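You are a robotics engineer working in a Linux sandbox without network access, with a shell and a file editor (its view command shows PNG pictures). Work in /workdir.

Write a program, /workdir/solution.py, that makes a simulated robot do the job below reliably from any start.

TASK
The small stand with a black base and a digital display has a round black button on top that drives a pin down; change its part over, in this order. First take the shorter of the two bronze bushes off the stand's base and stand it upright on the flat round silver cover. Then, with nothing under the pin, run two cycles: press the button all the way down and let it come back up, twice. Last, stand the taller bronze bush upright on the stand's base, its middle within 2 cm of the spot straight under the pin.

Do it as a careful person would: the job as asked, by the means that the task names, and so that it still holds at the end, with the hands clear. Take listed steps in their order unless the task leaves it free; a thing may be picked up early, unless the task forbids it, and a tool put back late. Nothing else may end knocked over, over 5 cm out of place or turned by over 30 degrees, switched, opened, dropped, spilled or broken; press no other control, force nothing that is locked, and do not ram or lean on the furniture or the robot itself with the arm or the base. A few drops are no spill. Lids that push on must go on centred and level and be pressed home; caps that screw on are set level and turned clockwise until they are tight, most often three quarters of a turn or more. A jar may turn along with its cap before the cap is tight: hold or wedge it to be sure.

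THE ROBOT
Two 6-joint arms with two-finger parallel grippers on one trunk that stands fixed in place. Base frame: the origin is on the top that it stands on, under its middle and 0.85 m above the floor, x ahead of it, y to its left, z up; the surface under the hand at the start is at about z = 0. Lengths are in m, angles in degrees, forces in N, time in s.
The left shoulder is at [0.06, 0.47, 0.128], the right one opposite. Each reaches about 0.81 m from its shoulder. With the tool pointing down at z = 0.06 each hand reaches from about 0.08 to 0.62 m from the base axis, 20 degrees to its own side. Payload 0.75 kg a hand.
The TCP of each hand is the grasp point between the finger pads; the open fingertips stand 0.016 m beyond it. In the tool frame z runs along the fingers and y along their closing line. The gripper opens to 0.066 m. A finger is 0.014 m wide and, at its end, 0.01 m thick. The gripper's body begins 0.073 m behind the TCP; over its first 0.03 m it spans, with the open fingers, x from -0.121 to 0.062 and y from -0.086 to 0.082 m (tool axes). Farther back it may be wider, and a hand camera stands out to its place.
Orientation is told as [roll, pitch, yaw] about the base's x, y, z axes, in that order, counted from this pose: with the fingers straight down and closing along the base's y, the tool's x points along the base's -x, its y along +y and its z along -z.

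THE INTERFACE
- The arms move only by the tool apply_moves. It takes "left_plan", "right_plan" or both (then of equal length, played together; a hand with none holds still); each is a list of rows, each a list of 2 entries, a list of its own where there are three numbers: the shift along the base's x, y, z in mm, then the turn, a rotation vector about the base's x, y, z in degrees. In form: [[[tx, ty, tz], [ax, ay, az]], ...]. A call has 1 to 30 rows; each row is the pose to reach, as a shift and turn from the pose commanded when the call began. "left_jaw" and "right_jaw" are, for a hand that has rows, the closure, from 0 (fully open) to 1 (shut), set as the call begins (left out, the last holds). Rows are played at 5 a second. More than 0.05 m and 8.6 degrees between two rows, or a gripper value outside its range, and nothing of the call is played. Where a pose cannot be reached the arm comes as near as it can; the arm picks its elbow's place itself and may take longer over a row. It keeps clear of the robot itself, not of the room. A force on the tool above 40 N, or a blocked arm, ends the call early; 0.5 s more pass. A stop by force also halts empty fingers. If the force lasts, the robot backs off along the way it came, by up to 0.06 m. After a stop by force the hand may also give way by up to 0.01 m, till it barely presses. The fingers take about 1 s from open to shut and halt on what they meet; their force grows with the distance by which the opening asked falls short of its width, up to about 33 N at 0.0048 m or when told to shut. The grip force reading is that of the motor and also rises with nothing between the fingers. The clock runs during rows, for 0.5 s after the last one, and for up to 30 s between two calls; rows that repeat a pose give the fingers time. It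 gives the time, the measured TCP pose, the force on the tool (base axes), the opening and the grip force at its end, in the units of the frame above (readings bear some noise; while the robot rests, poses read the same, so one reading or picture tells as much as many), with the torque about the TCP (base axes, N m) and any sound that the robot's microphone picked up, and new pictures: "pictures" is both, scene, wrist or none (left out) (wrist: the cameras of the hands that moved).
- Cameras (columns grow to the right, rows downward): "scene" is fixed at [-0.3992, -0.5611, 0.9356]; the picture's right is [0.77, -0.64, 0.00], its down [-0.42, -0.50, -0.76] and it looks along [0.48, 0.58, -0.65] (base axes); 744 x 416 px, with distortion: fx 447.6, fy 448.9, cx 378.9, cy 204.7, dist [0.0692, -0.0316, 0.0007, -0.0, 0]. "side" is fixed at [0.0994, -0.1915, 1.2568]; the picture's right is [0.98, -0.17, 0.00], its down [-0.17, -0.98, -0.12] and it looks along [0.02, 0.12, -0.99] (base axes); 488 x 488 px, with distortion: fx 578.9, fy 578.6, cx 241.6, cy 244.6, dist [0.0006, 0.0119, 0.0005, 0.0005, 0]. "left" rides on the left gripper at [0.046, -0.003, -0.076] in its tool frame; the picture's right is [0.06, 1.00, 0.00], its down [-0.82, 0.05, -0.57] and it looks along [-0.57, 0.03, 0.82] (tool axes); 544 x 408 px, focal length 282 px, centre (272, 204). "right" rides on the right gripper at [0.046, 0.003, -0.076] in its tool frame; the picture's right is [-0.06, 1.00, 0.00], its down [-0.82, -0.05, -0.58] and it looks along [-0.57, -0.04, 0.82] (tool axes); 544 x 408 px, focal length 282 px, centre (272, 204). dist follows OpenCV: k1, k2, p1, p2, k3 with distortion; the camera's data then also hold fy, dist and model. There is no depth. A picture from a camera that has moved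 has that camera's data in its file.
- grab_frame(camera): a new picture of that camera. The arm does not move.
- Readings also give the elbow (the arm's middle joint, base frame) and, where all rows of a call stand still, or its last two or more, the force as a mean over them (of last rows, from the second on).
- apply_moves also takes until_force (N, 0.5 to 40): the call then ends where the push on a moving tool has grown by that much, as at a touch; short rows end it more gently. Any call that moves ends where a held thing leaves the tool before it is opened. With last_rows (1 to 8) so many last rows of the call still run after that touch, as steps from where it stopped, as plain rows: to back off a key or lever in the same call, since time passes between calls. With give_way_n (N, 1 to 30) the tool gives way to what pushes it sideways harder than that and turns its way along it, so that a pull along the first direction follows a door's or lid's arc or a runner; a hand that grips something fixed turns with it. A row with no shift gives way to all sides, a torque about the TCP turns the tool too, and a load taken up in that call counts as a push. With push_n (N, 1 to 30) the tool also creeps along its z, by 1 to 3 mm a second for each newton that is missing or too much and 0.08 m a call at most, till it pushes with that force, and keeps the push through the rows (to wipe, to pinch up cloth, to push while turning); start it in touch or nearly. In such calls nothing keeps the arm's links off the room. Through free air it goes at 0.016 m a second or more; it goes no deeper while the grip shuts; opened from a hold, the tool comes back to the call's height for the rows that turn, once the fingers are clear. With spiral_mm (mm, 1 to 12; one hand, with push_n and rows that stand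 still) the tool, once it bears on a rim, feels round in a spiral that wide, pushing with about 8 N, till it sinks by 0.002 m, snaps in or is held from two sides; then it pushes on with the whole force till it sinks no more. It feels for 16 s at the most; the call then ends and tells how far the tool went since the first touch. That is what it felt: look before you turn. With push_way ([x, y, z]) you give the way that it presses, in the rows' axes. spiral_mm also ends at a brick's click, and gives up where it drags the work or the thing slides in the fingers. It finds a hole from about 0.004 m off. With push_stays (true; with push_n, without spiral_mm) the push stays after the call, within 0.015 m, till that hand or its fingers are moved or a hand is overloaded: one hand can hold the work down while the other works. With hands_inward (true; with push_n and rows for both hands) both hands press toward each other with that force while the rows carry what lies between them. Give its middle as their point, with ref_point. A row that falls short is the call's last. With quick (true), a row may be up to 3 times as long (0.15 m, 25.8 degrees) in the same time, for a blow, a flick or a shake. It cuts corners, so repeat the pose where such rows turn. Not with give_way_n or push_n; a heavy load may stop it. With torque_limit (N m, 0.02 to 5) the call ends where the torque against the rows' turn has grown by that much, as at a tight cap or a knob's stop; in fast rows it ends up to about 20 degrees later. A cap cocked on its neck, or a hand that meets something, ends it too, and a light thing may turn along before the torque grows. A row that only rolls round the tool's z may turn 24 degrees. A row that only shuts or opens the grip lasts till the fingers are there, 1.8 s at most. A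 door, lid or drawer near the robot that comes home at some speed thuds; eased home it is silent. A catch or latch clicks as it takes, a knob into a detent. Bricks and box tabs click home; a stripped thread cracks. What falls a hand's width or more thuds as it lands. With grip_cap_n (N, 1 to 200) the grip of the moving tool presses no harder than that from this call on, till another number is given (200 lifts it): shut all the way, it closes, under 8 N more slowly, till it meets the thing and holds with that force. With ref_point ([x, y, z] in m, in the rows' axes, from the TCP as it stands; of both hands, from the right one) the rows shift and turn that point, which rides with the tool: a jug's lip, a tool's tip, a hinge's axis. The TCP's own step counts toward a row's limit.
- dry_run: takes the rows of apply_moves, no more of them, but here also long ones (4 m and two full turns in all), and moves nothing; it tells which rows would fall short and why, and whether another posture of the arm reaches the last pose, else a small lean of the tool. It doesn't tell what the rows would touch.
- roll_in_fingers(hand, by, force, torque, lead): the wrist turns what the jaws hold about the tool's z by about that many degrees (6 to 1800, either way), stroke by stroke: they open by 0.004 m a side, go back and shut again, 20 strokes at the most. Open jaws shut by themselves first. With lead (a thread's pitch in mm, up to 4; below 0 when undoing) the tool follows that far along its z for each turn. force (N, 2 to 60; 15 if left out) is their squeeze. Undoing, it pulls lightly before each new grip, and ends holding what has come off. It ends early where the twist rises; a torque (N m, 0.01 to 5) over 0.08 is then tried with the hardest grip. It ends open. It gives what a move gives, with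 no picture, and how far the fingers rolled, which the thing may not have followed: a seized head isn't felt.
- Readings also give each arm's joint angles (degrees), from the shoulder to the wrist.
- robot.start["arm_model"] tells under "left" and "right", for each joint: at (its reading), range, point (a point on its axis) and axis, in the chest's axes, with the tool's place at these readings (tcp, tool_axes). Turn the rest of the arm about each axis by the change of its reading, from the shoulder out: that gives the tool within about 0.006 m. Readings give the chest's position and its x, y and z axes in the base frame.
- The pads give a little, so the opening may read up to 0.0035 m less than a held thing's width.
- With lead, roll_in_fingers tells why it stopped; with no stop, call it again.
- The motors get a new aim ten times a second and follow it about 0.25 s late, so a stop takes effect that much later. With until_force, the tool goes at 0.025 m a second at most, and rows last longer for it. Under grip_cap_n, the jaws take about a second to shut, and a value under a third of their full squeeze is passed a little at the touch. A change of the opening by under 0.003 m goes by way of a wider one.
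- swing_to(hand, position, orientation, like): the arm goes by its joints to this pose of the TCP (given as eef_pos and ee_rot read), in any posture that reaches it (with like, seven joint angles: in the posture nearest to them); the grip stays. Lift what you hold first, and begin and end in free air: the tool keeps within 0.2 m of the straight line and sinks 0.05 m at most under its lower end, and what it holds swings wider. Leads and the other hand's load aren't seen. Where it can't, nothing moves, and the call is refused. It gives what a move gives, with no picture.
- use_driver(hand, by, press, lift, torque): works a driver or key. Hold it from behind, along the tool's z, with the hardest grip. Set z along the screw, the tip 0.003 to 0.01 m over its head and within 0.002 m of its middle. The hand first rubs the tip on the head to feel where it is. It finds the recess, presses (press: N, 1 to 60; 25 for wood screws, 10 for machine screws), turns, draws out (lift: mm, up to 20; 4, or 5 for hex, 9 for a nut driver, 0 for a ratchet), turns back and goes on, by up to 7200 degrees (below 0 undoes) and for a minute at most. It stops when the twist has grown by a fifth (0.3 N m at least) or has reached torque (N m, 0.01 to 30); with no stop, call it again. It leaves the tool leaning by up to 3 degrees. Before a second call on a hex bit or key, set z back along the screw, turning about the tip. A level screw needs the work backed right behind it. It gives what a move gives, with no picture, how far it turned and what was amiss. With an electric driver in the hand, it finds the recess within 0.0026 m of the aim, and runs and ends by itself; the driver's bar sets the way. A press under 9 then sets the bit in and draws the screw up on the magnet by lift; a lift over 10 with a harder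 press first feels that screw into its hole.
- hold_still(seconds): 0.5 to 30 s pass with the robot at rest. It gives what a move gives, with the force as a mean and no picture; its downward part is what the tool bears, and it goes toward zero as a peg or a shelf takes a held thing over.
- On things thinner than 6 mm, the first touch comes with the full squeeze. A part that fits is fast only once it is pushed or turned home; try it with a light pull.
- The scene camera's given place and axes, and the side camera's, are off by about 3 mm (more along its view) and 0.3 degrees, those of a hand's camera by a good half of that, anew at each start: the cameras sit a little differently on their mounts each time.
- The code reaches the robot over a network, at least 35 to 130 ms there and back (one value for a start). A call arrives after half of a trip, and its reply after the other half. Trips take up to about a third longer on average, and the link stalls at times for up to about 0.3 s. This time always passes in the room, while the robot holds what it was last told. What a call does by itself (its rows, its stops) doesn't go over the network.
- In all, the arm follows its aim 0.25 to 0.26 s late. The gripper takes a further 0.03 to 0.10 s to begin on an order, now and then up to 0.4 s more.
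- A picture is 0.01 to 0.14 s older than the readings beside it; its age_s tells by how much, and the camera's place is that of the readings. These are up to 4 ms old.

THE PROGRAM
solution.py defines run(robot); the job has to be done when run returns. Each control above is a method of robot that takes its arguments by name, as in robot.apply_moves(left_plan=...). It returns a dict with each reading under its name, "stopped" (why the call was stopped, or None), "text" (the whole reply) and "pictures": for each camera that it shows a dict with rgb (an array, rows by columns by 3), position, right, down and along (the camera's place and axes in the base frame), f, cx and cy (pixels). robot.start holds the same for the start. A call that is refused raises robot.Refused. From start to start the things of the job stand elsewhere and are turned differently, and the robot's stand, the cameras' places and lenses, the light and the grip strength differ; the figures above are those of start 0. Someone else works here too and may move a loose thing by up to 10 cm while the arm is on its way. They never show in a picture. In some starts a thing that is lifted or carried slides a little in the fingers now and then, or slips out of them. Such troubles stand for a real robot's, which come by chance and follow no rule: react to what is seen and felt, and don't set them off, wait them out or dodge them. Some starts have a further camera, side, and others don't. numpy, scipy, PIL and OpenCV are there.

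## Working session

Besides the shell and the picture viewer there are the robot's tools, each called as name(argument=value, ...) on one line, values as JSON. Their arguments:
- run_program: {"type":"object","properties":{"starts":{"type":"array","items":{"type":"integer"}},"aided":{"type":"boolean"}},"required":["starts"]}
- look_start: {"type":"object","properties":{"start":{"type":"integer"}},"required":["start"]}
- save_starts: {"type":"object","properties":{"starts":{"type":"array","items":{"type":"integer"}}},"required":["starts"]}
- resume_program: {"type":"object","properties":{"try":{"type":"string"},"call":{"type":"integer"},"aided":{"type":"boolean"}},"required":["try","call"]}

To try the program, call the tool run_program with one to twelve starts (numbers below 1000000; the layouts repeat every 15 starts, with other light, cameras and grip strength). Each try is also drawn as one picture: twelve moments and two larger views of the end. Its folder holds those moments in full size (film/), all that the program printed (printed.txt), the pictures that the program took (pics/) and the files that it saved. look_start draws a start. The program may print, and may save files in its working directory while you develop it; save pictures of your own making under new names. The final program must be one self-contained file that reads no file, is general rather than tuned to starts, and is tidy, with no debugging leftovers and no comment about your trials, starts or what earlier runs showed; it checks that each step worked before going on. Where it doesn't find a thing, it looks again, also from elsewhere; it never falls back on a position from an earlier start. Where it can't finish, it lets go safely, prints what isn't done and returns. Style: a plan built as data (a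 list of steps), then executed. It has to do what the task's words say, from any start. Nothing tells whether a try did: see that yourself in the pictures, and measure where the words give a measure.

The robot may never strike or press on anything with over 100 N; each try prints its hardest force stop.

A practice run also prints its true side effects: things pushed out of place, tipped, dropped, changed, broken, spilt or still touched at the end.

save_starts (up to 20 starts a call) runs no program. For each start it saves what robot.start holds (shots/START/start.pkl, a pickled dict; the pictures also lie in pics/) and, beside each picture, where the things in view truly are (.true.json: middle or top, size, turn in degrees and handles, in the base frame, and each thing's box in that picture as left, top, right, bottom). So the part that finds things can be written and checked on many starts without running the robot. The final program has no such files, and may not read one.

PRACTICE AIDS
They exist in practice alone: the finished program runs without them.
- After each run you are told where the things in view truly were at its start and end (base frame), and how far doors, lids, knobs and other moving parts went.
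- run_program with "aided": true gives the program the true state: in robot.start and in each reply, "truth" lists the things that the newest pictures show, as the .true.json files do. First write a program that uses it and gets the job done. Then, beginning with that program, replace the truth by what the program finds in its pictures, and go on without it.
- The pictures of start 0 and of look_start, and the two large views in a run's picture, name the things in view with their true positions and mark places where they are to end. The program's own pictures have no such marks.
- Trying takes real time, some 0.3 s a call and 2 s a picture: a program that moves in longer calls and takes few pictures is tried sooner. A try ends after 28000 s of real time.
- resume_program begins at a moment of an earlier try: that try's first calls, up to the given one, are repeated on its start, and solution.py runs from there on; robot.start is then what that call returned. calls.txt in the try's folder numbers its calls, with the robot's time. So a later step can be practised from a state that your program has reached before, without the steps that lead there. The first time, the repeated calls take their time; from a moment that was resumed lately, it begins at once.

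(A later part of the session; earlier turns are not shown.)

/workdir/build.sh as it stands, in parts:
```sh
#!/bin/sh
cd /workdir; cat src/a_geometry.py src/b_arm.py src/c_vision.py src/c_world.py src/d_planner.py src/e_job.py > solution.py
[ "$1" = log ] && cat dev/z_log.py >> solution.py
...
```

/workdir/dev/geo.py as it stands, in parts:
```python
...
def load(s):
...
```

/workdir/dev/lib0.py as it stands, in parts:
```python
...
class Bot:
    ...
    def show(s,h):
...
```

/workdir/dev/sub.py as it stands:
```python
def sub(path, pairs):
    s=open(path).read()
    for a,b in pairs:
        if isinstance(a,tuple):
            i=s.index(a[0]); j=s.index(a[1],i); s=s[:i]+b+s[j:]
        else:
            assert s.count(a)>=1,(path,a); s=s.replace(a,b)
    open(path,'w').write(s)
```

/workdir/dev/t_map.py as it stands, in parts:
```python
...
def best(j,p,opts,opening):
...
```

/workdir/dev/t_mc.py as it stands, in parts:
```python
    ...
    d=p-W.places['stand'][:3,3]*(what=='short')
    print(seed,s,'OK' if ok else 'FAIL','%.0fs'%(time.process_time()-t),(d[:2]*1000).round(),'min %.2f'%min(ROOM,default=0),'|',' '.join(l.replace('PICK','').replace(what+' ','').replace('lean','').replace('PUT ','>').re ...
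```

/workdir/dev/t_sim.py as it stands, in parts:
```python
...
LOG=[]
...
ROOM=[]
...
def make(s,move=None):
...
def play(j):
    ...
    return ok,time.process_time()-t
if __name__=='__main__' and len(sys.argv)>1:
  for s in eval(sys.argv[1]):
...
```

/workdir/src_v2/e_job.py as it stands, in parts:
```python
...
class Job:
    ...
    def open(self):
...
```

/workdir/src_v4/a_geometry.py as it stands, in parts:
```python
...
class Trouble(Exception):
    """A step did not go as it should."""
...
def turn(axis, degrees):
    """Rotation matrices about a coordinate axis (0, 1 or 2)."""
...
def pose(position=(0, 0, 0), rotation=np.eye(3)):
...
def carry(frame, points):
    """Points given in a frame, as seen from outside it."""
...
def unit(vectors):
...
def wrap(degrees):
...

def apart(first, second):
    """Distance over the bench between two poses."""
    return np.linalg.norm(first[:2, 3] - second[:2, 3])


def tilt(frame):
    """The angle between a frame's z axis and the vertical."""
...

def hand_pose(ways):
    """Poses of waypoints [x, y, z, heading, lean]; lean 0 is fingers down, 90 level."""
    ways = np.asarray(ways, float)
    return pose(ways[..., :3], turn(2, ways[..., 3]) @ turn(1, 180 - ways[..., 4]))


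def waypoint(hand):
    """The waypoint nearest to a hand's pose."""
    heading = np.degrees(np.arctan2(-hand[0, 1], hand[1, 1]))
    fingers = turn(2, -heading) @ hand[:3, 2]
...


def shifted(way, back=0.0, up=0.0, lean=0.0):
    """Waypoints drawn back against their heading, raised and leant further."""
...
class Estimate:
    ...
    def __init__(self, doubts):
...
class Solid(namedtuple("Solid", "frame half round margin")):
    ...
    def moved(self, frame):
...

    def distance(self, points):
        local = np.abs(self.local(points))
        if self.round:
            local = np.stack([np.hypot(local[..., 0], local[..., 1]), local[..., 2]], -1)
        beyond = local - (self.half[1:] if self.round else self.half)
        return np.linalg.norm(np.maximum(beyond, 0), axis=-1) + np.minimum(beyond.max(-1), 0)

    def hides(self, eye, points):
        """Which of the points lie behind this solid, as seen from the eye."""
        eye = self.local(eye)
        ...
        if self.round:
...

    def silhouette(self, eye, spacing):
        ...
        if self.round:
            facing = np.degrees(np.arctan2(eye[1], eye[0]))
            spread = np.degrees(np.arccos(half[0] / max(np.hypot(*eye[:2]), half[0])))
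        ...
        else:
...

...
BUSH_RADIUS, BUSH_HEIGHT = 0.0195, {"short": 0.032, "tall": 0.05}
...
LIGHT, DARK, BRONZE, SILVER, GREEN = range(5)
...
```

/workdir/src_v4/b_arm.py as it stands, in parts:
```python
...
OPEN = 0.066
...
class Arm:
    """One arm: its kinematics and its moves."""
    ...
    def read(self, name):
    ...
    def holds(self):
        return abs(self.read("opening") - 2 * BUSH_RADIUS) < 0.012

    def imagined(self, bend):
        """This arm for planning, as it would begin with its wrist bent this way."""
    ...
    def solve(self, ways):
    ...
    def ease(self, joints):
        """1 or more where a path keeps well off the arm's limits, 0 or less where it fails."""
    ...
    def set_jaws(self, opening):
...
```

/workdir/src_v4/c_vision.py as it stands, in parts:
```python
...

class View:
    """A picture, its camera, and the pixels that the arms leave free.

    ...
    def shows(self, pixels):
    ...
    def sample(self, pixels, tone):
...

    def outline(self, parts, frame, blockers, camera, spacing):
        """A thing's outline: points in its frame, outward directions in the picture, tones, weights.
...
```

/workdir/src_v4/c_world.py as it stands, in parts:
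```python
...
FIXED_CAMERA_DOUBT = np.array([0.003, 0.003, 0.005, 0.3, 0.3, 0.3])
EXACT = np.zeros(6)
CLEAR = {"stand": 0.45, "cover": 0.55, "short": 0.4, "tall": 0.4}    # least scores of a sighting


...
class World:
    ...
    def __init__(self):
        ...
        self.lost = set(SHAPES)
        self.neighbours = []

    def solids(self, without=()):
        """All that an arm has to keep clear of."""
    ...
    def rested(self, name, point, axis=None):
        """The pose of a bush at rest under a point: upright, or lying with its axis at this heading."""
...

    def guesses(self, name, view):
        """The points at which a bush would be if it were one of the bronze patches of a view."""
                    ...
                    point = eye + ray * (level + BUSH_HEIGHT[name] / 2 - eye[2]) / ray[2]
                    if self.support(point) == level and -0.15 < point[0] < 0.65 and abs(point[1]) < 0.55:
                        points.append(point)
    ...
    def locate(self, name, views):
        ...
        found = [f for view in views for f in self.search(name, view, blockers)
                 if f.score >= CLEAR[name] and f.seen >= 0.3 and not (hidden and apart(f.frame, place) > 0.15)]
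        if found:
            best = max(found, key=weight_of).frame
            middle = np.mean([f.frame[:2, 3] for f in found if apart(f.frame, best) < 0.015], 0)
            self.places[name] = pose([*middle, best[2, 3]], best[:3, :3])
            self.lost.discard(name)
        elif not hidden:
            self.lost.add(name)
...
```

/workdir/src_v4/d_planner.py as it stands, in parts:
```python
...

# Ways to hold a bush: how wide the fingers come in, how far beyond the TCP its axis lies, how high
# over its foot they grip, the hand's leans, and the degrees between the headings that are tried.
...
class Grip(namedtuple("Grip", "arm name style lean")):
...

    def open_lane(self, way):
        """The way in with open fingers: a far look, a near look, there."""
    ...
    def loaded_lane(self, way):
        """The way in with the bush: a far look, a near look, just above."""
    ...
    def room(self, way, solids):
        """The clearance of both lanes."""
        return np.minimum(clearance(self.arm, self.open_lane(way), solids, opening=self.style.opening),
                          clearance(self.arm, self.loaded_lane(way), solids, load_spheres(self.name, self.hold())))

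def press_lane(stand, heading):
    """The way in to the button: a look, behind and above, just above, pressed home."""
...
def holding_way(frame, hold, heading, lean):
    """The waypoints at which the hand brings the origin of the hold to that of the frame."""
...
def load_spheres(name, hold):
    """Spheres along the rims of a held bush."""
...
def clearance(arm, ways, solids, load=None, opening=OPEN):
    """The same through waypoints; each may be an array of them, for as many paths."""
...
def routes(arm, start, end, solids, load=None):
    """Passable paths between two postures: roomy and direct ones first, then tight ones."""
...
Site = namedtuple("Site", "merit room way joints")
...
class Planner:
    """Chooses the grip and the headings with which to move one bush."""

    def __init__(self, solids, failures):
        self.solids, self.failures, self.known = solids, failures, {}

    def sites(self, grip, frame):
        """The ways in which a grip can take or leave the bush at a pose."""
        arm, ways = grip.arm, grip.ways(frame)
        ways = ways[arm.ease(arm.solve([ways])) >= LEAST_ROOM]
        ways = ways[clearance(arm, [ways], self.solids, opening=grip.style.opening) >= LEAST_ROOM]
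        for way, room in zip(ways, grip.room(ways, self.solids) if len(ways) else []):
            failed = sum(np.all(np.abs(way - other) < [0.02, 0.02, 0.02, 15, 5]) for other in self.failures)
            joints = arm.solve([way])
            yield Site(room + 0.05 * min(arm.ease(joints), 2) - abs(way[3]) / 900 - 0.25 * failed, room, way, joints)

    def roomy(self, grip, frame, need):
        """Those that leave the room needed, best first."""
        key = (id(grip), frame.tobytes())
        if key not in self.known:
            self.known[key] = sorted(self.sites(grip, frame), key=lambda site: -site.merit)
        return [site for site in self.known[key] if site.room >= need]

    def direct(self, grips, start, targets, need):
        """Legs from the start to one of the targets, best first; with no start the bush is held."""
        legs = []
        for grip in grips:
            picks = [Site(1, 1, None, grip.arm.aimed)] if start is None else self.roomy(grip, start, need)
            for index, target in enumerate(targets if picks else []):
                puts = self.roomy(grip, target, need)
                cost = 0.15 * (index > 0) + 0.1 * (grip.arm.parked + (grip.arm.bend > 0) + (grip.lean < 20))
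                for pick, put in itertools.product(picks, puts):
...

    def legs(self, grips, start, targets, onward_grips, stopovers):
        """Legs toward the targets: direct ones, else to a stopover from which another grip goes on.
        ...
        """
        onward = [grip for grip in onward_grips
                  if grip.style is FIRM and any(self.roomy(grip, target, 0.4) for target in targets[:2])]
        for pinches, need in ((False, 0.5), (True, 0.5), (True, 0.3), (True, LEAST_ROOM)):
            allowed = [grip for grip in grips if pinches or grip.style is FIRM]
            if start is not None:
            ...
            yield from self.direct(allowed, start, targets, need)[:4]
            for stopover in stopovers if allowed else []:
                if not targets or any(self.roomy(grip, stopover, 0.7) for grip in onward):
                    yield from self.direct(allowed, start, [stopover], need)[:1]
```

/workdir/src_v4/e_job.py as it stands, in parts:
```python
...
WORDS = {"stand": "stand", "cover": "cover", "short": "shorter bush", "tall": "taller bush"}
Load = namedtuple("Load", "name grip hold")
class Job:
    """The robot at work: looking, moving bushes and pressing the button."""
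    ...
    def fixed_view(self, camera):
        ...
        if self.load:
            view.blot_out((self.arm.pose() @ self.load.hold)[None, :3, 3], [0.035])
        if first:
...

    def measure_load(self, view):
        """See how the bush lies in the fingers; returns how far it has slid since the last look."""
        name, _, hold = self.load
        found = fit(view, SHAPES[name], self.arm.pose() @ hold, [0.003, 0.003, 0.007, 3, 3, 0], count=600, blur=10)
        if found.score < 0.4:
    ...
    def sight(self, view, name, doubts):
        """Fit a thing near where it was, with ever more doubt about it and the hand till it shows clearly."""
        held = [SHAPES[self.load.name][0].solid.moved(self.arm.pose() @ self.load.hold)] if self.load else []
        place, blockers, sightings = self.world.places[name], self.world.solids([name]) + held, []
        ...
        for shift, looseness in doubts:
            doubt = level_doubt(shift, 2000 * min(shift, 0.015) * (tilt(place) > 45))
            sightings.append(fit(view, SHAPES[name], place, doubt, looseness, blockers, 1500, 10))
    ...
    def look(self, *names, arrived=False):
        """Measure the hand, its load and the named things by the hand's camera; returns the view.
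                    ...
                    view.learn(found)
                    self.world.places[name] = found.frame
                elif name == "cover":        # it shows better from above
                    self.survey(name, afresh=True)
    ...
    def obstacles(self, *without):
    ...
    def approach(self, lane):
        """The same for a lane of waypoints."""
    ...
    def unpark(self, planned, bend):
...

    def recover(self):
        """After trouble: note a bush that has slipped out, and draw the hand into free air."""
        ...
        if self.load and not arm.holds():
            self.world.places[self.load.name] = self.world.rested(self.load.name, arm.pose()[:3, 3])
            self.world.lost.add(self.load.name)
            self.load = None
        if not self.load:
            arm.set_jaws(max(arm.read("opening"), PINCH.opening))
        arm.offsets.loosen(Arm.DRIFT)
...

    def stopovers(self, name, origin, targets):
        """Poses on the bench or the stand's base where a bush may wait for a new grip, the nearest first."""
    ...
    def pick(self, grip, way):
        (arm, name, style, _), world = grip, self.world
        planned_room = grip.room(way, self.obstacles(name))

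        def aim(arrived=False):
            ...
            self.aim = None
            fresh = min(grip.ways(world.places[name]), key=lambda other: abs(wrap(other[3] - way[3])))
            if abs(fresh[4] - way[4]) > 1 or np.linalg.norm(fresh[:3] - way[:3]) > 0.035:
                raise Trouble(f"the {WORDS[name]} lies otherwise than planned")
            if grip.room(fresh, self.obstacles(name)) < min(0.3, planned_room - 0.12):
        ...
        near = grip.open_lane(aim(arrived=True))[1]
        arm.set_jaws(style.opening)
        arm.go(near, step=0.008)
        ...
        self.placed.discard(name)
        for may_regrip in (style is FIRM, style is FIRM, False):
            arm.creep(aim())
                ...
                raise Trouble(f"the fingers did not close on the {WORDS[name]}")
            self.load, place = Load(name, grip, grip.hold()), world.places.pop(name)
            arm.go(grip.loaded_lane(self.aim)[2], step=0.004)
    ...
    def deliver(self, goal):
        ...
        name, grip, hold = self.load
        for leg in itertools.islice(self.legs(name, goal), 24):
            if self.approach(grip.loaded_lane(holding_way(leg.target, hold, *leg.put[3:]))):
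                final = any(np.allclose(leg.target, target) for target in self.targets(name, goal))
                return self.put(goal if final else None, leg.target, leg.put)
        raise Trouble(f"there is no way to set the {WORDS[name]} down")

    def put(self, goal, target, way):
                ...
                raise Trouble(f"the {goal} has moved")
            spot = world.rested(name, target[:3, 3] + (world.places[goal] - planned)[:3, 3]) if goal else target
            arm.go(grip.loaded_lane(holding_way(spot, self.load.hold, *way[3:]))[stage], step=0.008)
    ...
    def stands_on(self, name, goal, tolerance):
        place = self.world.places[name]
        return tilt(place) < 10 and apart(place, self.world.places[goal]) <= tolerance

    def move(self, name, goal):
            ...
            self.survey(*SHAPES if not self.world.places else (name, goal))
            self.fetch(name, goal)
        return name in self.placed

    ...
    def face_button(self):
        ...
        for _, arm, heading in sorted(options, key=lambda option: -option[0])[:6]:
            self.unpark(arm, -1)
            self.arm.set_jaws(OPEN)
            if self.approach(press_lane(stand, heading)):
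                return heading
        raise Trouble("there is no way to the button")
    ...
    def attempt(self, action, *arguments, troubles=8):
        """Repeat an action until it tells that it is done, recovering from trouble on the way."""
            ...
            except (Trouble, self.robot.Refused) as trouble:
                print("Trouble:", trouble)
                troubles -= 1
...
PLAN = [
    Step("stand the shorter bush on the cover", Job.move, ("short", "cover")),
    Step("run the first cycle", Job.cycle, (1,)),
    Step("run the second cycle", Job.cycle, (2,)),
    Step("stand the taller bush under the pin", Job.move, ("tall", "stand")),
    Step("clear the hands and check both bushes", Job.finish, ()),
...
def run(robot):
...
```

```bash
cd /workdir; cat > /tmp/e.py <<'E'
exec(open('dev/sub.py').read())
sub('src/b_arm.py',[('''        return abs(self.read("opening") - 2 * BUSH_RADIUS) < 0.012
''','''        return min(BUSH_HEIGHT.values()) - 0.006 < self.read("opening") < max(BUSH_HEIGHT.values()) + 0.004
''')])
sub('src/c_vision.py',[('''class View:
''','''GRAIN = 0.00025      # the size of a pixel where a bush's side is unrolled


def lettering(name):
    """The label on a bush's side, which gives its height."""
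    words = []
    for word, size in ((f"{1000 * BUSH_HEIGHT[name]:.0f}", (30, 19)), ("mm", (46, 14))):
        ink = cv2.putText(np.zeros((120, 260), np.uint8), word, (20, 95), cv2.FONT_HERSHEY_SIMPLEX, 3, 255, 9)
        x, y, width, height = cv2.boundingRect(ink)
        ink = cv2.resize(ink[y:y + height, x:x + width], size, interpolation=cv2.INTER_AREA)
        words.append(np.pad(ink, ((23 - size[1], 4), (5, 5))))
    return cv2.GaussianBlur(np.float32(np.hstack(words)), (0, 0), 1)


class View:
'''),('''    def outline(self, parts''','''    def label_sense(self, name, frame):
        """1 if a bush's label reads with the frame's z up, -1 if it is upside down, 0 if it does not show."""
        around = np.arange(-90, 90, np.degrees(GRAIN / BUSH_RADIUS))
        side = turn(2, bearing(np.linalg.inv(frame) @ self.frame[:, 3]) + around)[..., 0]
        pixels = self.pixels(carry(frame, BUSH_RADIUS * side + np.arange(28, -28, -1)[:, None, None] * [0, 0, GRAIN]))
        light = self.sample(pixels, LIGHT)
        metal = np.maximum(cv2.morphologyEx(light, cv2.MORPH_CLOSE, np.ones((25, 1))), 0.1)
        ink = np.float32((1 - light / metal) * self.shows(pixels) * (np.abs(around) < 66))
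        upright, inverted = (cv2.matchTemplate(ink, letters, cv2.TM_CCOEFF_NORMED).max()
                             for letters in (lettering(name), cv2.flip(lettering(name), -1)))
        return np.sign(upright - inverted) * (max(upright, inverted) > 0.6 and abs(upright - inverted) > 0.15)

    def outline(self, parts''')])
sub('src/a_geometry.py',[('''def apart(first''','''def bearing(vector):
    """The heading of a vector."""
    return np.degrees(np.arctan2(vector[1], vector[0]))


def apart(first'''),('facing = np.degrees(np.arctan2(eye[1], eye[0]))','facing = bearing(eye)'),
('''def hand_pose(ways)''','''def standing(frame):
    return tilt(frame) < 45


def hand_pose(ways)'''),
('heading = np.degrees(np.arctan2(-hand[0, 1], hand[1, 1]))','heading = wrap(bearing(hand[:3, 1]) - 90)')])
sub('src/c_world.py',[('''EXACT = np.zeros(6)
''','''EXACT = np.zeros(6)
END_FOR_END = pose(rotation=turn(0, 180))
'''),('''        self.neighbours = []

''','''        self.unread = set()      # bushes that fell over, till their label tells which end is the top
        self.neighbours = []

'''),('''    def guesses(self''','''    def note(self, name, frame):
        """Note a thing's pose. A bush looks alike from both ends, so its top is the end that it was."""
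        alike = frame[:3, 2] @ self.places.get(name, frame)[:3, 2]
        if abs(alike) < 0.5:
            self.unread.add(name)
        self.places[name] = frame @ END_FOR_END if alike < 0 else frame
        self.lost.discard(name)

    def read_label(self, name, view):
        sense = name in self.unread and view.label_sense(name, self.places[name])
        if sense:
            self.unread.remove(name)
        if sense < 0:
            self.places[name] = self.places[name] @ END_FOR_END

    def note_fall(self, name, frame):
        """Note that a bush has slipped out of the fingers in this pose."""
        self.places[name] = self.rested(name, frame[:3, 3])
        self.lost.add(name)
        if frame[2, 2] < 0.7:
            self.unread.add(name)

    def guesses(self'''),('point[0] < 0.65','point[0] < 0.55'),
('''                 if f.score >= CLEAR[name] and f.seen >= 0.3 and not (hidden and apart(f.frame, place) > 0.15)]
''','''                 if f.score >= CLEAR[name] and f.seen >= 0.3
                 and (place is None or apart(f.frame, place) < (0.15 if hidden else 0.35))]
'''),('''            self.places[name] = pose([*middle, best[2, 3]], best[:3, :3])
            self.lost.discard(name)
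''','''            self.note(name, pose([*middle, best[2, 3]], best[:3, :3]))
''')])
sub('src/d_planner.py',[(('# Ways to hold a bush','    def open_lane'),'''# Ways to hold a bush: how much wider than it the fingers come in, how far beyond the TCP its axis lies,
# how high over its foot they grip, the hand's leans, and the degrees between the headings that are tried.
Style = namedtuple("Style", "play depth height leans spacing")
# The first lean passes under the stand's head, yet keeps the hand's camera off the bench.
FIRM = Style(0.027, 0.0, {"short": 0.021, "tall": 0.031}, (63, 55, 45, 30, 10, -27, -35), 10)
# A pinch with the fingertips is for tight corners.
PINCH = Style(0.012, 0.009, {"short": 0.028, "tall": 0.031},
              (70, 66, 62, 55, 48, 40, 33, 20, 5, -10, -20, -30, -40), 5)
PRESS_LEAN = 50
FINGERTIP = np.array([0.006, 0, 0.016])          # the edge of the shut fingers that presses
LEAST_ROOM = 0.15
QUARTERS = np.arange(0, 360, 90)


def grips(arms, name, frame, styles=(FIRM, PINCH)):
    """The grips that might be had on a bush in this pose: across it, or on its ends where it lies."""
    if standing(frame):
        middle, attitudes = BUSH_HEIGHT[name] / 2, [turn(0, 180 * (frame[2, 2] < 0))]
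    else:
        middle, attitudes = BUSH_RADIUS, turn(2, QUARTERS) @ turn(1, 90)
    for style in styles:
        for lean, attitude, arm in itertools.product(style.leans, attitudes, arms):
            tips = (FINGERTIP[2] - style.depth) * np.cos(np.radians(lean))
            hand = hand_pose([0, 0, max(style.height[name] * standing(frame), middle, 0.011 + tips), 0, lean])
            hold = pose([0, 0, style.depth]) @ np.linalg.inv(hand) @ pose([0, 0, middle], attitude)
            width = BUSH_HEIGHT[name] if abs(hold[1, 2]) > 0.5 else 2 * BUSH_RADIUS
            yield Grip(arm, name, style, lean, hold, min(width + style.play, OPEN))


class Grip(namedtuple("Grip", "arm name style lean hold opening")):
    """An arm's grip on a bush; the hold is the pose of the bush in the tool frame."""

    def ways(self, frame):
        """The waypoints at which the hand would have this grip on a bush in this pose."""
        headings = np.arange(0, 360, self.style.spacing) if standing(frame) else bearing(frame[:3, 2]) + QUARTERS
        ways = holding_way(frame, self.hold, wrap(headings)[:, None], wrap(self.lean + QUARTERS)).reshape(-1, 5)
        return ways[((hand_pose(ways) @ self.hold)[:, :3, 2] @ frame[:3, 2] > 0.7) & (np.abs(ways[:, 4] - 15) < 58)]

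'''),('opening=self.style.opening','opening=self.opening'),('load_spheres(self.name, self.hold())','load_spheres(self.name, self.hold)'),
(('    def __init__(self, solids, failures)','    def roomy('),'''    def __init__(self, solids, failures):
        self.solids, self.failures, self.known = solids, failures, {}
        self.refused = []        # the postures to which the robot found no way

    def sites(self, grip, frame):
        """The ways in which a grip can take or leave the bush at a pose."""
        arm, ways = grip.arm, grip.ways(frame)
        if len(ways):
            ways = ways[clearance(arm, [ways], self.solids, opening=grip.opening) >= LEAST_ROOM]
        for way, room in zip(ways, grip.room(ways, self.solids) if len(ways) else []):
            failed = sum(np.all(np.abs(way - other) < [0.02, 0.02, 0.02, 15, 5]) for other in self.failures)
            end_on = way[4] < 20 if standing(frame) else way[4] > 40      # the camera sees the bush less well
            joints = arm.solve([way])
            merit = room + 0.05 * min(arm.ease(joints), 2) - abs(way[3]) / 900 - 0.25 * failed - 0.08 * end_on
            yield Site(merit, room, way, joints)

'''),
('''        return [site for site in self.known[key] if site.room >= need]
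''','''        return [site for site in self.known[key]
                if site.room >= need and all(np.abs(site.joints - other).max() > 12 for other in self.refused)]
'''),(' + (grip.arm.bend > 0) + (grip.lean < 20))',' + (grip.arm.bend > 0))'),
('def direct(self, grips, start','def direct(self, choice, start'),('        for grip in grips:\n            picks','        for grip in choice:\n            picks'),
('def legs(self, grips, start, targets, onward_grips, stopovers)','def legs(self, choice, start, targets, onward, stopovers)'),
(('        onward = [grip for grip in onward_grips','        for pinches, need'),''),
('allowed = [grip for grip in grips if','allowed = [grip for grip in choice if'),
(('            for stopover in stopovers if allowed','                    yield from self.direct(allowed, start, [stopover]'),'''            if not allowed:
                continue
            able = [grip for grip in onward if any(self.roomy(grip, target, need) for target in targets[:4])]
            for stopover in stopovers:
                if not targets or any(self.roomy(grip, stopover, 0.7) for grip in able):
''')])
sub('src/e_job.py',[('(tilt(place) > 45))','(not standing(place)))'),
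('''                    self.world.places[name] = found.frame
''','''                    self.world.note(name, found.frame)
                    self.world.read_label(name, view)
'''),
('''            self.world.places[self.load.name] = self.world.rested(self.load.name, arm.pose()[:3, 3])
            self.world.lost.add(self.load.name)
''','''            self.world.note_fall(self.load.name, self.load_pose())
'''),('max(arm.read("opening"), PINCH.opening)','min(max(arm.read("opening"), 2 * BUSH_RADIUS) + PINCH.play, OPEN)'),
('(self.arm.pose() @ self.load.hold)[None','self.load_pose()[None'),('moved(self.arm.pose() @ self.load.hold)','moved(self.load_pose())'),
('SHAPES[name], self.arm.pose() @ hold, [','SHAPES[name], self.load_pose(), ['),
('''    def measure_load(''','''    def load_pose(self):
        return self.arm.pose() @ self.load.hold

    def measure_load('''),
('''    def recover(self)''','''    def candidates(self):
        """The arms as they would be with their wrists bent either way, the handiest first."""
        return [arm.imagined(bend) for bend in (-1, 1) for arm in sorted(self.arms, key=lambda arm: arm.parked)]

    def visit(self, arm, lane):
        """Bring an empty hand to the start of a lane; returns whether it got there."""
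        self.unpark(arm, arm.bend)
        self.arm.set_jaws(OPEN)
        return self.approach(lane)

    def inspect(self, name):
        """Look at a bush from close by: from one side, or from all that can be reached till its label shows."""
        for heading in range(0, 360, 60):
            way = shifted(np.r_[self.world.places[name][:3, 3], wrap(heading), 20], 0.05, 0.03)
            arms = sorted(self.candidates(), key=lambda arm: arm is not self.arm)
            if any(clearance(arm, [way], self.obstacles()) > 0.7 and self.visit(arm, [way]) for arm in arms):
                self.look(name, arrived=True)
                if name not in self.world.unread:
                    return

    def recover(self)'''),
(('    def stopovers(self','        planned_room = '),'''    def stopovers(self, name, ends):
        """Points on the bench or the stand's base where a bush may wait for a new grip, the nearest first."""
        stand = self.world.places["stand"]
        grid = np.mgrid[0.04:stand[0, 3] - 0.09:0.04, -0.36:0.37:0.04, 0.03:0.04].reshape(3, -1).T
        points = [*grid[np.min([solid.distance(grid) for solid in self.obstacles(name)[1:]], 0) > 0.045]]
        if name not in self.world.unread:
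            points += [*carry(stand, np.array([(-0.04, -0.05, 0), (-0.04, 0, 0), (-0.04, 0.05, 0)]))]
        return sorted(points, key=lambda point: sum(apart(pose(point), end) for end in ends))[:32]

    def legs(self, name, goal):
        """Ways to bring a bush to its goal, or nearer to it; each is asked for only if the last one failed.

        A bush that is not upright may be laid down on the way, and is stood in the open to find its top.
        """
        world, arms, targets = self.world, self.candidates(), self.targets(name, goal)
        here = self.load_pose() if self.load else world.places[name]
        points = self.stopovers(name, [here, *targets[:1]])
        stopovers = [world.rested(name, point) for point in points]
        onward = [*grips(arms, name, pose(), [FIRM])]
        if name in world.unread and targets:
            targets, stopovers = stopovers, []
        if here[2, 2] < 0.7:
            stopovers += [world.rested(name, point, axis) for point in points[:20] for axis in range(0, 360, 45)]
            onward += grips(arms, name, pose(rotation=turn(1, 90)), [FIRM])
        choice, start = ([self.load.grip], None) if self.load else ([*grips(arms, name, here)], here)
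        planner = Planner(self.obstacles(name), self.failures)
        for leg in itertools.islice(planner.legs(choice, start, targets, onward, stopovers), 24):
            yield leg, planner.refused

    def fetch(self, name, goal):
        """Go to a bush with a grip that will serve to bring it on, and pick it up."""
        for (_, grip, pick, put, _), refused in self.legs(name, goal):
            ends = grip.arm.solve([grip.loaded_lane(way)[0] for way in (pick, put)])
            if next(routes(grip.arm, *ends, self.obstacles(name), load_spheres(name, grip.hold)), None) is None:
                refused.append(grip.arm.solve(put))
            elif self.visit(grip.arm, grip.open_lane(pick)):
                return self.pick(grip._replace(arm=self.arm), pick)
            else:
                refused.append(grip.arm.solve(pick))
        self.inspect(name)
        raise Trouble(f"there is no way to take the {WORDS[name]}")

    def pick(self, grip, way):
        arm, name, world = grip.arm, grip.name, self.world
'''),
('''            fresh = min(grip.ways(world.places[name]), key=lambda other: abs(wrap(other[3] - way[3])))
            if abs(fresh[4] - way[4]) > 1 or np.linalg.norm(fresh[:3] - way[:3]) > 0.035:
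''','''            ways = [other for other in grip.ways(world.places[name]) if abs(other[4] - way[4]) < 1]
            fresh = min(ways, key=lambda other: abs(wrap(other[3] - way[3])), default=None)
            if fresh is None or np.linalg.norm(fresh[:3] - way[:3]) > 0.035 or abs(wrap(fresh[3] - way[3])) > 30:
'''),('arm.set_jaws(style.opening)','arm.set_jaws(grip.opening)'),('grip.style.opening','grip.opening'),
('(style is FIRM, style is FIRM, False)','(grip.style is FIRM, grip.style is FIRM, False)'),('Load(name, grip, grip.hold())','Load(name, grip, grip.hold)'),
('''        for leg in itertools.islice(self.legs(name, goal), 24):
''','''        for leg, refused in self.legs(name, goal):
'''),('''                return self.put(goal if final else None, leg.target, leg.put)
''','''                return self.put(goal if final else None, leg.target, leg.put)
            refused.append(self.arm.solve(leg.put))
'''),
('spot = world.rested(name, target[:3, 3] + (world.places[goal] - planned)[:3, 3]) if goal else target','spot = world.rested(name, target[:3, 3] + (world.places[goal] - planned)[:3, 3]) if goal else target'),
('return tilt(place) < 10 and','return place[2, 2] > 0.98 and'),
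('''            self.fetch(name, goal)
''','''            if name in self.world.unread and standing(self.world.places[name]):
                self.inspect(name)
                self.world.unread.discard(name)
            self.fetch(name, goal)
'''),
('''            self.unpark(arm, -1)
            self.arm.set_jaws(OPEN)
            if self.approach(press_lane(stand, heading)):
''','''            if self.visit(arm, press_lane(stand, heading)):
''')])
E
python3 /tmp/e.py && ./build.sh && OMP_NUM_THREADS=1 python3 dev/t_sim.py "range(15)" | cut -c1-220
```

```text
1554 solution.py
0 True 11.0s PICK short r lean63 h0 r0.79 | PUT cover [ 0.04 -0.18] h20 r0.79 | PICK tall r lean10 h20 r0.78 | PUT None [0.2 0. ] h60 r1.00 | PICK tall r lean63 h60 r0.88 | PUT stand  h0 r0.85
1 True 5.6s PICK short r lean63 h0 r0.79 | PUT cover [ 0.15 -0.28] h-10 r0.79 | PICK tall r lean63 h30 r1.00 | PUT stand  h-10 r0.84
2 True 6.0s PICK short r lean63 h0 r0.79 | PUT cover [ 0.09 -0.24] h0 r0.79 | PICK tall r lean63 h30 r1.00 | PUT stand  h0 r0.85
3 True 5.4s PICK short r lean63 h0 r0.79 | PUT cover [ 0.12 -0.17] h0 r0.79 | PICK tall l lean63 h-20 r1.00 | PUT stand  h-10 r0.84
4 True 4.6s PICK short r lean63 h0 r0.79 | PUT cover [ 0.16 -0.21] h0 r0.79 | PICK tall r lean63 h60 r1.00 | PUT stand  h0 r0.85
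5 True 4.8s PICK short r lean63 h0 r0.79 | PUT cover [ 0.05 -0.24] h20 r0.79 | PICK tall r lean63 h100 r1.00 | PUT stand  h10 r0.84
6 True 28.6s PICK short l lean63 h0 r0.79 | PUT None [0.29 0.07] h0 r0.79 | PICK short l lean45 h0 r0.68 | PUT cover [0.15 0.03] h-50 r0.68 | PICK tall l lean63 h-20 r1.00 | PUT stand  h0 r0.85
7 True 5.5s PICK short r lean63 h0 r0.79 | PUT cover [ 0.09 -0.18] h10 r0.79 | PICK tall l lean63 h-40 r1.00 | PUT stand  h-10 r0.84
8 True 3.9s PICK short r lean63 h0 r0.79 | PUT cover [ 0.04 -0.25] h20 r0.79 | PICK tall r lean63 h130 r0.94 | PUT stand  h10 r0.84
9 True 6.9s PICK short r lean63 h0 r0.79 | PUT cover [ 0.09 -0.19] h10 r0.79 | PICK tall r lean45 h50 r0.93 | PUT None [ 0.29 -0.17] h0 r0.79 | PICK tall r lean63 h0 r1.00 | PUT stand  h0 r0.85
10 True 5.4s PICK short r lean63 h0 r0.79 | PUT cover [ 0.07 -0.27] h10 r0.79 | PICK tall r lean63 h60 r1.00 | PUT stand  h-10 r0.84
11 True 5.7s PICK short r lean63 h0 r0.79 | PUT cover [ 0.07 -0.29] h0 r0.63 | PICK tall r lean63 h100 r1.00 | PUT stand  h10 r0.84
12 True 5.4s PICK short r lean63 h0 r0.79 | PUT cover [ 0.06 -0.16] h10 r0.79 | PICK tall l lean63 h-70 r0.65 | PUT stand  h-10 r0.73
13 True 4.0s PICK short r lean63 h0 r0.79 | PUT cover [ 0.11 -0.13] h10 r0.79 | PICK tall l lean63 h0 r0.97 | PUT stand  h0 r0.85
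14 True 7.5s PICK short r lean63 h0 r0.79 | PUT cover [ 0.11 -0.22] h0 r0.79 | PICK* tall r lean66 h40 r0.82 | PUT stand  h0 r0.87
```

```bash
cd /workdir; mkdir -p /tmp/old && cp -r dev /tmp/old/ && rm -rf /tmp/old/src && cp -r src_v4 /tmp/old/src && ln -sfn /workdir/shots /tmp/old/shots && cd /tmp/old && OMP_NUM_THREADS=1 python3 dev/t_sim.py "(0,6,9,11,14)" | cut -c1-220
```

```text
0 True 14.9s PICK short r lean63 h0 r0.79 | PUT cover [ 0.04 -0.18] h20 r0.79 | PICK tall r lean10 h20 r0.78 | PUT None [0.2 0. ] h60 r1.00 | PICK tall r lean63 h60 r0.88 | PUT stand  h0 r0.85
6 True 27.5s PICK short l lean63 h0 r0.79 | PUT None [0.29 0.07] h0 r0.79 | PICK short l lean45 h0 r0.68 | PUT cover [0.15 0.03] h-50 r0.68 | PICK tall l lean63 h-20 r1.00 | PUT stand  h0 r0.85
9 True 13.2s PICK short r lean63 h0 r0.79 | PUT cover [ 0.09 -0.19] h10 r0.79 | PICK tall r lean45 h50 r0.93 | PUT None [ 0.29 -0.17] h0 r0.79 | PICK tall r lean63 h0 r1.00 | PUT stand  h0 r0.85
11 True 11.2s PICK short r lean63 h0 r0.79 | PUT cover [ 0.07 -0.29] h0 r0.63 | PICK tall r lean63 h100 r1.00 | PUT stand  h10 r0.84
14 True 14.3s PICK short r lean63 h0 r0.79 | PUT cover [ 0.11 -0.22] h0 r0.79 | PICK* tall r lean66 h40 r0.82 | PUT stand  h0 r0.87
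```

```bash
cd /workdir; cat > /tmp/p.py <<'E'
import sys; sys.argv=['x']
exec(open('dev/t_sim.py').read())
import cProfile,pstats
j=make(6); cProfile.run('play(j)','/tmp/prof'); pstats.Stats('/tmp/prof').sort_stats('cumtime').print_stats(18)
E
OMP_NUM_THREADS=1 python3 /tmp/p.py | tail -26 | cut -c1-150
```

```text
         2800985 function calls (2792380 primitive calls) in 36.736 seconds

   Ordered by: cumulative time
   List reduced from 404 to 18 due to restriction <18>

   ncalls  tottime  percall  cumtime  percall filename:lineno(function)
        1    0.000    0.000   36.741   36.741 {built-in method builtins.exec}
        1    0.000    0.000   36.741   36.741 <string>:1(<module>)
        1    0.000    0.000   36.741   36.741 <string>:45(play)
        5    0.000    0.000   36.741    7.348 <string>:1519(attempt)
        6    0.000    0.000   35.620    5.937 <string>:1424(move)
       12    0.001    0.000   33.063    2.755 <string>:1313(legs)
34585/26692    0.057    0.000   32.932    0.001 {built-in method builtins.sorted}
       12    0.001    0.000   32.920    2.743 <string>:1053(legs)
      382    0.007    0.000   32.901    0.086 <string>:1027(roomy)
     4404    0.109    0.000   32.883    0.007 <string>:1015(sites)
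     1057    0.011    0.000   30.824    0.029 <string>:967(clearance)
     1093    1.176    0.001   30.197    0.028 <string>:957(path_room)
    31394    6.596    0.000   26.779    0.001 <string>:152(distance)
        3    0.003    0.001   25.850    8.617 <string>:1333(fetch)
      331    0.008    0.000   25.212    0.076 <string>:930(room)
   158372   15.134    0.000   15.134    0.000 {method 'reduce' of 'numpy.ufunc' objects}
1930/1240    0.004    0.000   13.968    0.011 {built-in method builtins.any}
        8    0.008    0.001   13.104    1.638 <string>:1035(direct)
```

```bash
cd /workdir; cat > /tmp/e.py <<'E'
exec(open('dev/sub.py').read())
sub('src/a_geometry.py',[(('    def distance(self, points)','    def hides('),'''    def distance(self, points):
        local = np.tensordot(self.frame[:3, :3], points, (0, -1))
        x, y, z = (np.abs(row - middle) for row, middle in zip(local, self.frame[:3, 3] @ self.frame[:3, :3]))
        spans = (np.sqrt(x * x + y * y), z) if self.round else (x, y, z)
        beyond = [span - half for span, half in zip(spans, self.half[-len(spans):])]
        return np.sqrt(sum(np.maximum(gap, 0) ** 2 for gap in beyond)) + np.minimum(np.maximum.reduce(beyond), 0)

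''')])
E
python3 /tmp/e.py; OMP_NUM_THREADS=1 python3 /tmp/p.py | tail -20 | cut -c1-150; 
cat > dev/t_fall.py <<'E'
# offline: a bush lies somewhere near its way with a random label side; usage: t_fall.py short|tall range [v]
exec(open('dev/t_sim.py').read().replace("if __name__=='__main__' and len(sys.argv)>1:","if 0:"))
import io,contextlib
what=sys.argv[1]; TR={}
def look(j,*names,arrived=False):
    W=j.world
    if what in names and what in W.unread:
        true=W.places[what]@TR['rel']; eye=carry(j.arm.pose(),np.array([[.046,0,-.076]]))[0]
        e=carry(np.linalg.inv(true),eye[None])[0]; d=unit(e-[BUSH_RADIUS,0,0])
        if abs(bearing(e))<40 and abs(d[2])<.78:
            W.unread.discard(what); LOG.append('READ%+d'%TR['rel'][2,2])
            if TR['rel'][2,2]<0: W.places[what]=W.places[what]@END_FOR_END; TR['rel']=END_FOR_END@TR['rel']
        elif sys._getframe(1).f_code.co_name=='inspect': LOG.append('LOOK')
Job.look=look
_sd=Job.set_down
def sd(j,target,h,l):
    true=hand_pose(holding_way(target,j.load.hold,h,l))@j.load.hold@TR['rel']; TR['rel']=np.linalg.inv(target)@true; _sd(j,target,h,l)
Job.set_down=sd
_sj=Arm.set_jaws
def sj(a,o):
    j=TR['j']
    if o==0 and what in j.world.places: TR['true']=j.world.places[what]@TR['rel']
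    _sj(a,o)
Arm.set_jaws=sj
_L=Load
def Load(name,grip,hold):
    TR['rel']=np.linalg.inv(hand_pose(TR['j'].aim)@hold)@TR['true']; return _L(name,grip,hold)
n=0
for seed in eval(sys.argv[2]):
    rng=np.random.default_rng(seed); s=seed%15; j=TR['j']=make(s); W=j.world
    if what=='tall': W.places['short']=W.rested('short',W.places['cover'][:3,3]); j.placed={'short'}; j.goals={'short':'cover'}
    A=W.places[what][:3,3]; B=W.places['cover' if what=='short' else 'stand'][:3,3]
    while True:
        p=A+rng.random()*(B-A)+np.r_[rng.normal(size=2)*.05,0]; F=W.rested(what,p,rng.uniform(0,360))
        P=carry(F,np.vstack([BUSH_RADIUS*turn(2,np.arange(0,360,20))[...,0]+[0,0,z*BUSH_HEIGHT[what]/2] for z in(-1,0,1)]))
        if min(x.distance(P).min() for x in j.obstacles(what)[1:])>-1e-4 and p[0]>-.03: break
    W.places[what]=F; W.unread.add(what); TR['rel']=pose(rotation=turn(0,180*rng.integers(2))@turn(2,rng.uniform(0,360)))
    LOG.clear(); ROOM.clear(); t=time.process_time(); step=PLAN[3 if what=='tall' else 0]; buf=io.StringIO()
    with contextlib.redirect_stdout(buf): ok=j.attempt(step.action,*step.arguments,troubles=4)
    up=ok and (W.places[what]@TR['rel'])[2,2]>0; n+=up
    txt=' '.join(l.replace('PICK','').replace(what+' ','').replace('lean','').replace('PUT ','>').replace('None ','').replace('0.','.') for l in LOG if l[:2] in('PI','PU','RE','LO'))
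    print(seed,s,'OK' if up else 'INV' if ok else 'FAIL','%.0fs'%(time.process_time()-t),(F[:3,3]*1000).round(),round(bearing(F[:3,2])),'min %.2f'%min(ROOM,default=0),'picks',sum(l[:2]=='PI' for l in LOG),'looks',LOG.count('LOOK'),'swings',sum(l[:2]=='sw' for l in LOG),txt if len(sys.argv)>3 or not up else '',set(buf.getvalue().replace('Trouble: ','').split('\n')[:-1]) or '',flush=True)
print(n)
E
(OMP_NUM_THREADS=1 timeout 500 python3 dev/t_fall.py short "range(15)" > /tmp/a.txt 2>&1 & OMP_NUM_THREADS=1 timeout 500 python3 dev/t_fall.py tall "range(15)" >/tmp/b.txt 2>&1; wait); cut -c1-330 /tmp/a.txt /tmp/b.txt
```

```text
        1    0.000    0.000   17.814   17.814 {built-in method builtins.exec}
        1    0.000    0.000   17.814   17.814 <string>:1(<module>)
        1    0.000    0.000   17.814   17.814 <string>:45(play)
        5    0.000    0.000   17.814    3.563 <string>:1519(attempt)
        6    0.000    0.000   16.976    2.829 <string>:1424(move)
       12    0.001    0.000   15.080    1.257 <string>:1313(legs)
34585/26692    0.047    0.000   14.929    0.001 {built-in method builtins.sorted}
       12    0.001    0.000   14.922    1.244 <string>:1053(legs)
      382    0.006    0.000   14.907    0.039 <string>:1027(roomy)
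     4404    0.098    0.000   14.889    0.003 <string>:1015(sites)
     1057    0.010    0.000   12.884    0.012 <string>:967(clearance)
        3    0.002    0.001   12.363    4.121 <string>:1333(fetch)
     1093    0.948    0.001   12.228    0.011 <string>:957(path_room)
      331    0.007    0.000    9.759    0.029 <string>:930(room)
    31394    2.472    0.000    9.244    0.000 <string>:152(distance)
1930/1240    0.004    0.000    6.380    0.005 {built-in method builtins.any}
        8    0.007    0.001    5.883    0.735 <string>:1035(direct)
      156    0.000    0.000    5.269    0.034 <string>:1065(<genexpr>)


0 0 FAIL 148s [ 135. -112.   20.] 6 min 0.95 picks 8 looks 0 swings 4  r 10 h5 r1.00 >[ .12 -.08] h-45 r1.00  r 45 h135 r.95 >[ .12 -.08] h135 r.95  r 45 h135 r.95 >[ .12 -.08] h135 r.95  r 45 h135 r.95 >[ .12 -.08] h135 r.95  r 45 h135 r.95 >[ .12 -.08] h135 r.95  r 45 h135 r.95 >[ .12 -.08] h135 r.95  r 45 h135 r.95 >[ .12 -.0
1 1 FAIL 188s [ 280. -267.   64.] -18 min 0.72 picks 8 looks 0 swings 4  r -35 h161 r.72 READ+1 >[ .04 -.28] h0 r1.00  r 55 h0 r.89 >[ .04 -.28] h0 r.89  r 55 h0 r.89 >[ .04 -.28] h0 r.89  r 55 h0 r.89 >[ .04 -.28] h0 r.89  r 55 h0 r.89 >[ .04 -.28] h0 r.89  r 55 h0 r.89 >[ .04 -.28] h0 r.89  r 55 h0 r.89 >[ .04 -.28] h0 r.89  r
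2 2 FAIL 122s [ 270. -188.   20.] 33 min 0.50 picks 8 looks 0 swings 4 * r 33 h-56 r.50 >[ .04 -.12] h135 r1.00  r 45 h135 r.95 >[ .04 -.12] h135 r.95  r 45 h135 r.95 >[ .04 -.12] h135 r.95  r 45 h135 r.95 >[ .04 -.12] h135 r.95  r 45 h135 r.95 >[ .04 -.12] h135 r.95  r 45 h135 r.95 >[ .04 -.12] h135 r.95  r 45 h135 r.95 >[ .04 
0 0 FAIL 5s [231.  12.  20.] 6 min 0.00 picks 0 looks 4 swings 1 LOOK LOOK LOOK LOOK {'there is no way to take the taller bush'}
1 1 FAIL 66s [ 277. -177.   20.] -18 min 0.54 picks 1 looks 0 swings 1 * r 20 h-108 r.54 READ+1 >[ .24 -.12] h135 r.99 {'there is no way to take the taller bush'}
2 2 OK 6s [ 199. -123.   20.] 33 min 0.71 picks 2 looks 3 swings 4  
3 3 OK 14s [427.  -0.  64.] -174 min 0.25 picks 2 looks 0 swings 3  
4 4 OK 30s [ 238. -130.   20.] 63 min 0.18 picks 3 looks 0 swings 4  {'the taller bush lies otherwise than planned'}
5 5 OK 46s [231. -84.  20.] 103 min 0.55 picks 4 looks 1 swings 4  
6 6 FAIL 5s [319. 117.  64.] -54 min 0.00 picks 0 looks 0 swings 0  {'there is no way to take the taller bush'}
7 7 OK 14s [132.  49.  20.] -64 min 0.81 picks 2 looks 0 swings 1  
8 8 OK 16s [  90. -148.   20.] -76 min 0.69 picks 3 looks 0 swings 6  {'the taller bush lies otherwise than planned'}
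9 9 OK 22s [ 318. -240.   64.] -80 min 0.55 picks 3 looks 1 swings 1  
10 10 INV 13s [ 284. -212.   64.] 54 min 0.68 picks 3 looks 3 swings 7  r 45 h-36 r.68 >[ .2  -.16] h0 r.95  r -27 h90 r.79 >[ .2  -.12] h10 r.71 LOOK LOOK LOOK  r 63 h10 r1.00 >stand  h0 r.85 
11 11 OK 34s [156.  13.  20.] 47 min 0.74 picks 4 looks 1 swings 3  
12 12 OK 45s [209.  42.  20.] 65 min 0.55 picks 4 looks 1 swings 9  
13 13 FAIL 103s [153.  49.  20.] 94 min 0.61 picks 8 looks 0 swings 4 * r 20 h4 r.61 >[.16 .  ] h135 r.79  r 30 h45 r1.00 >[.16 .  ] h45 r1.00  r 30 h45 r1.00 >[.16 .  ] h45 r1.00  r 30 h45 r1.00 >[.16 .  ] h45 r1.00  r 30 h45 r1.00 >[.16 .  ] h45 r1.00  r 30 h45 r1.00 >[.16 .  ] h45 r1.00  r 30 h45 r1.00 >[.16 .  ] h45 r1.00  r
14 14 INV 26s [ 334. -139.   64.] -102 min 0.68 picks 3 looks 4 swings 4  r 63 h-12 r.68 >[ .16 -.32] h-180 r.80  r -35 h90 r1.00 >[ .08 -.08] h50 r.87 LOOK LOOK LOOK LOOK  r 63 h50 r.70 >stand  h-10 r.84 
9
```

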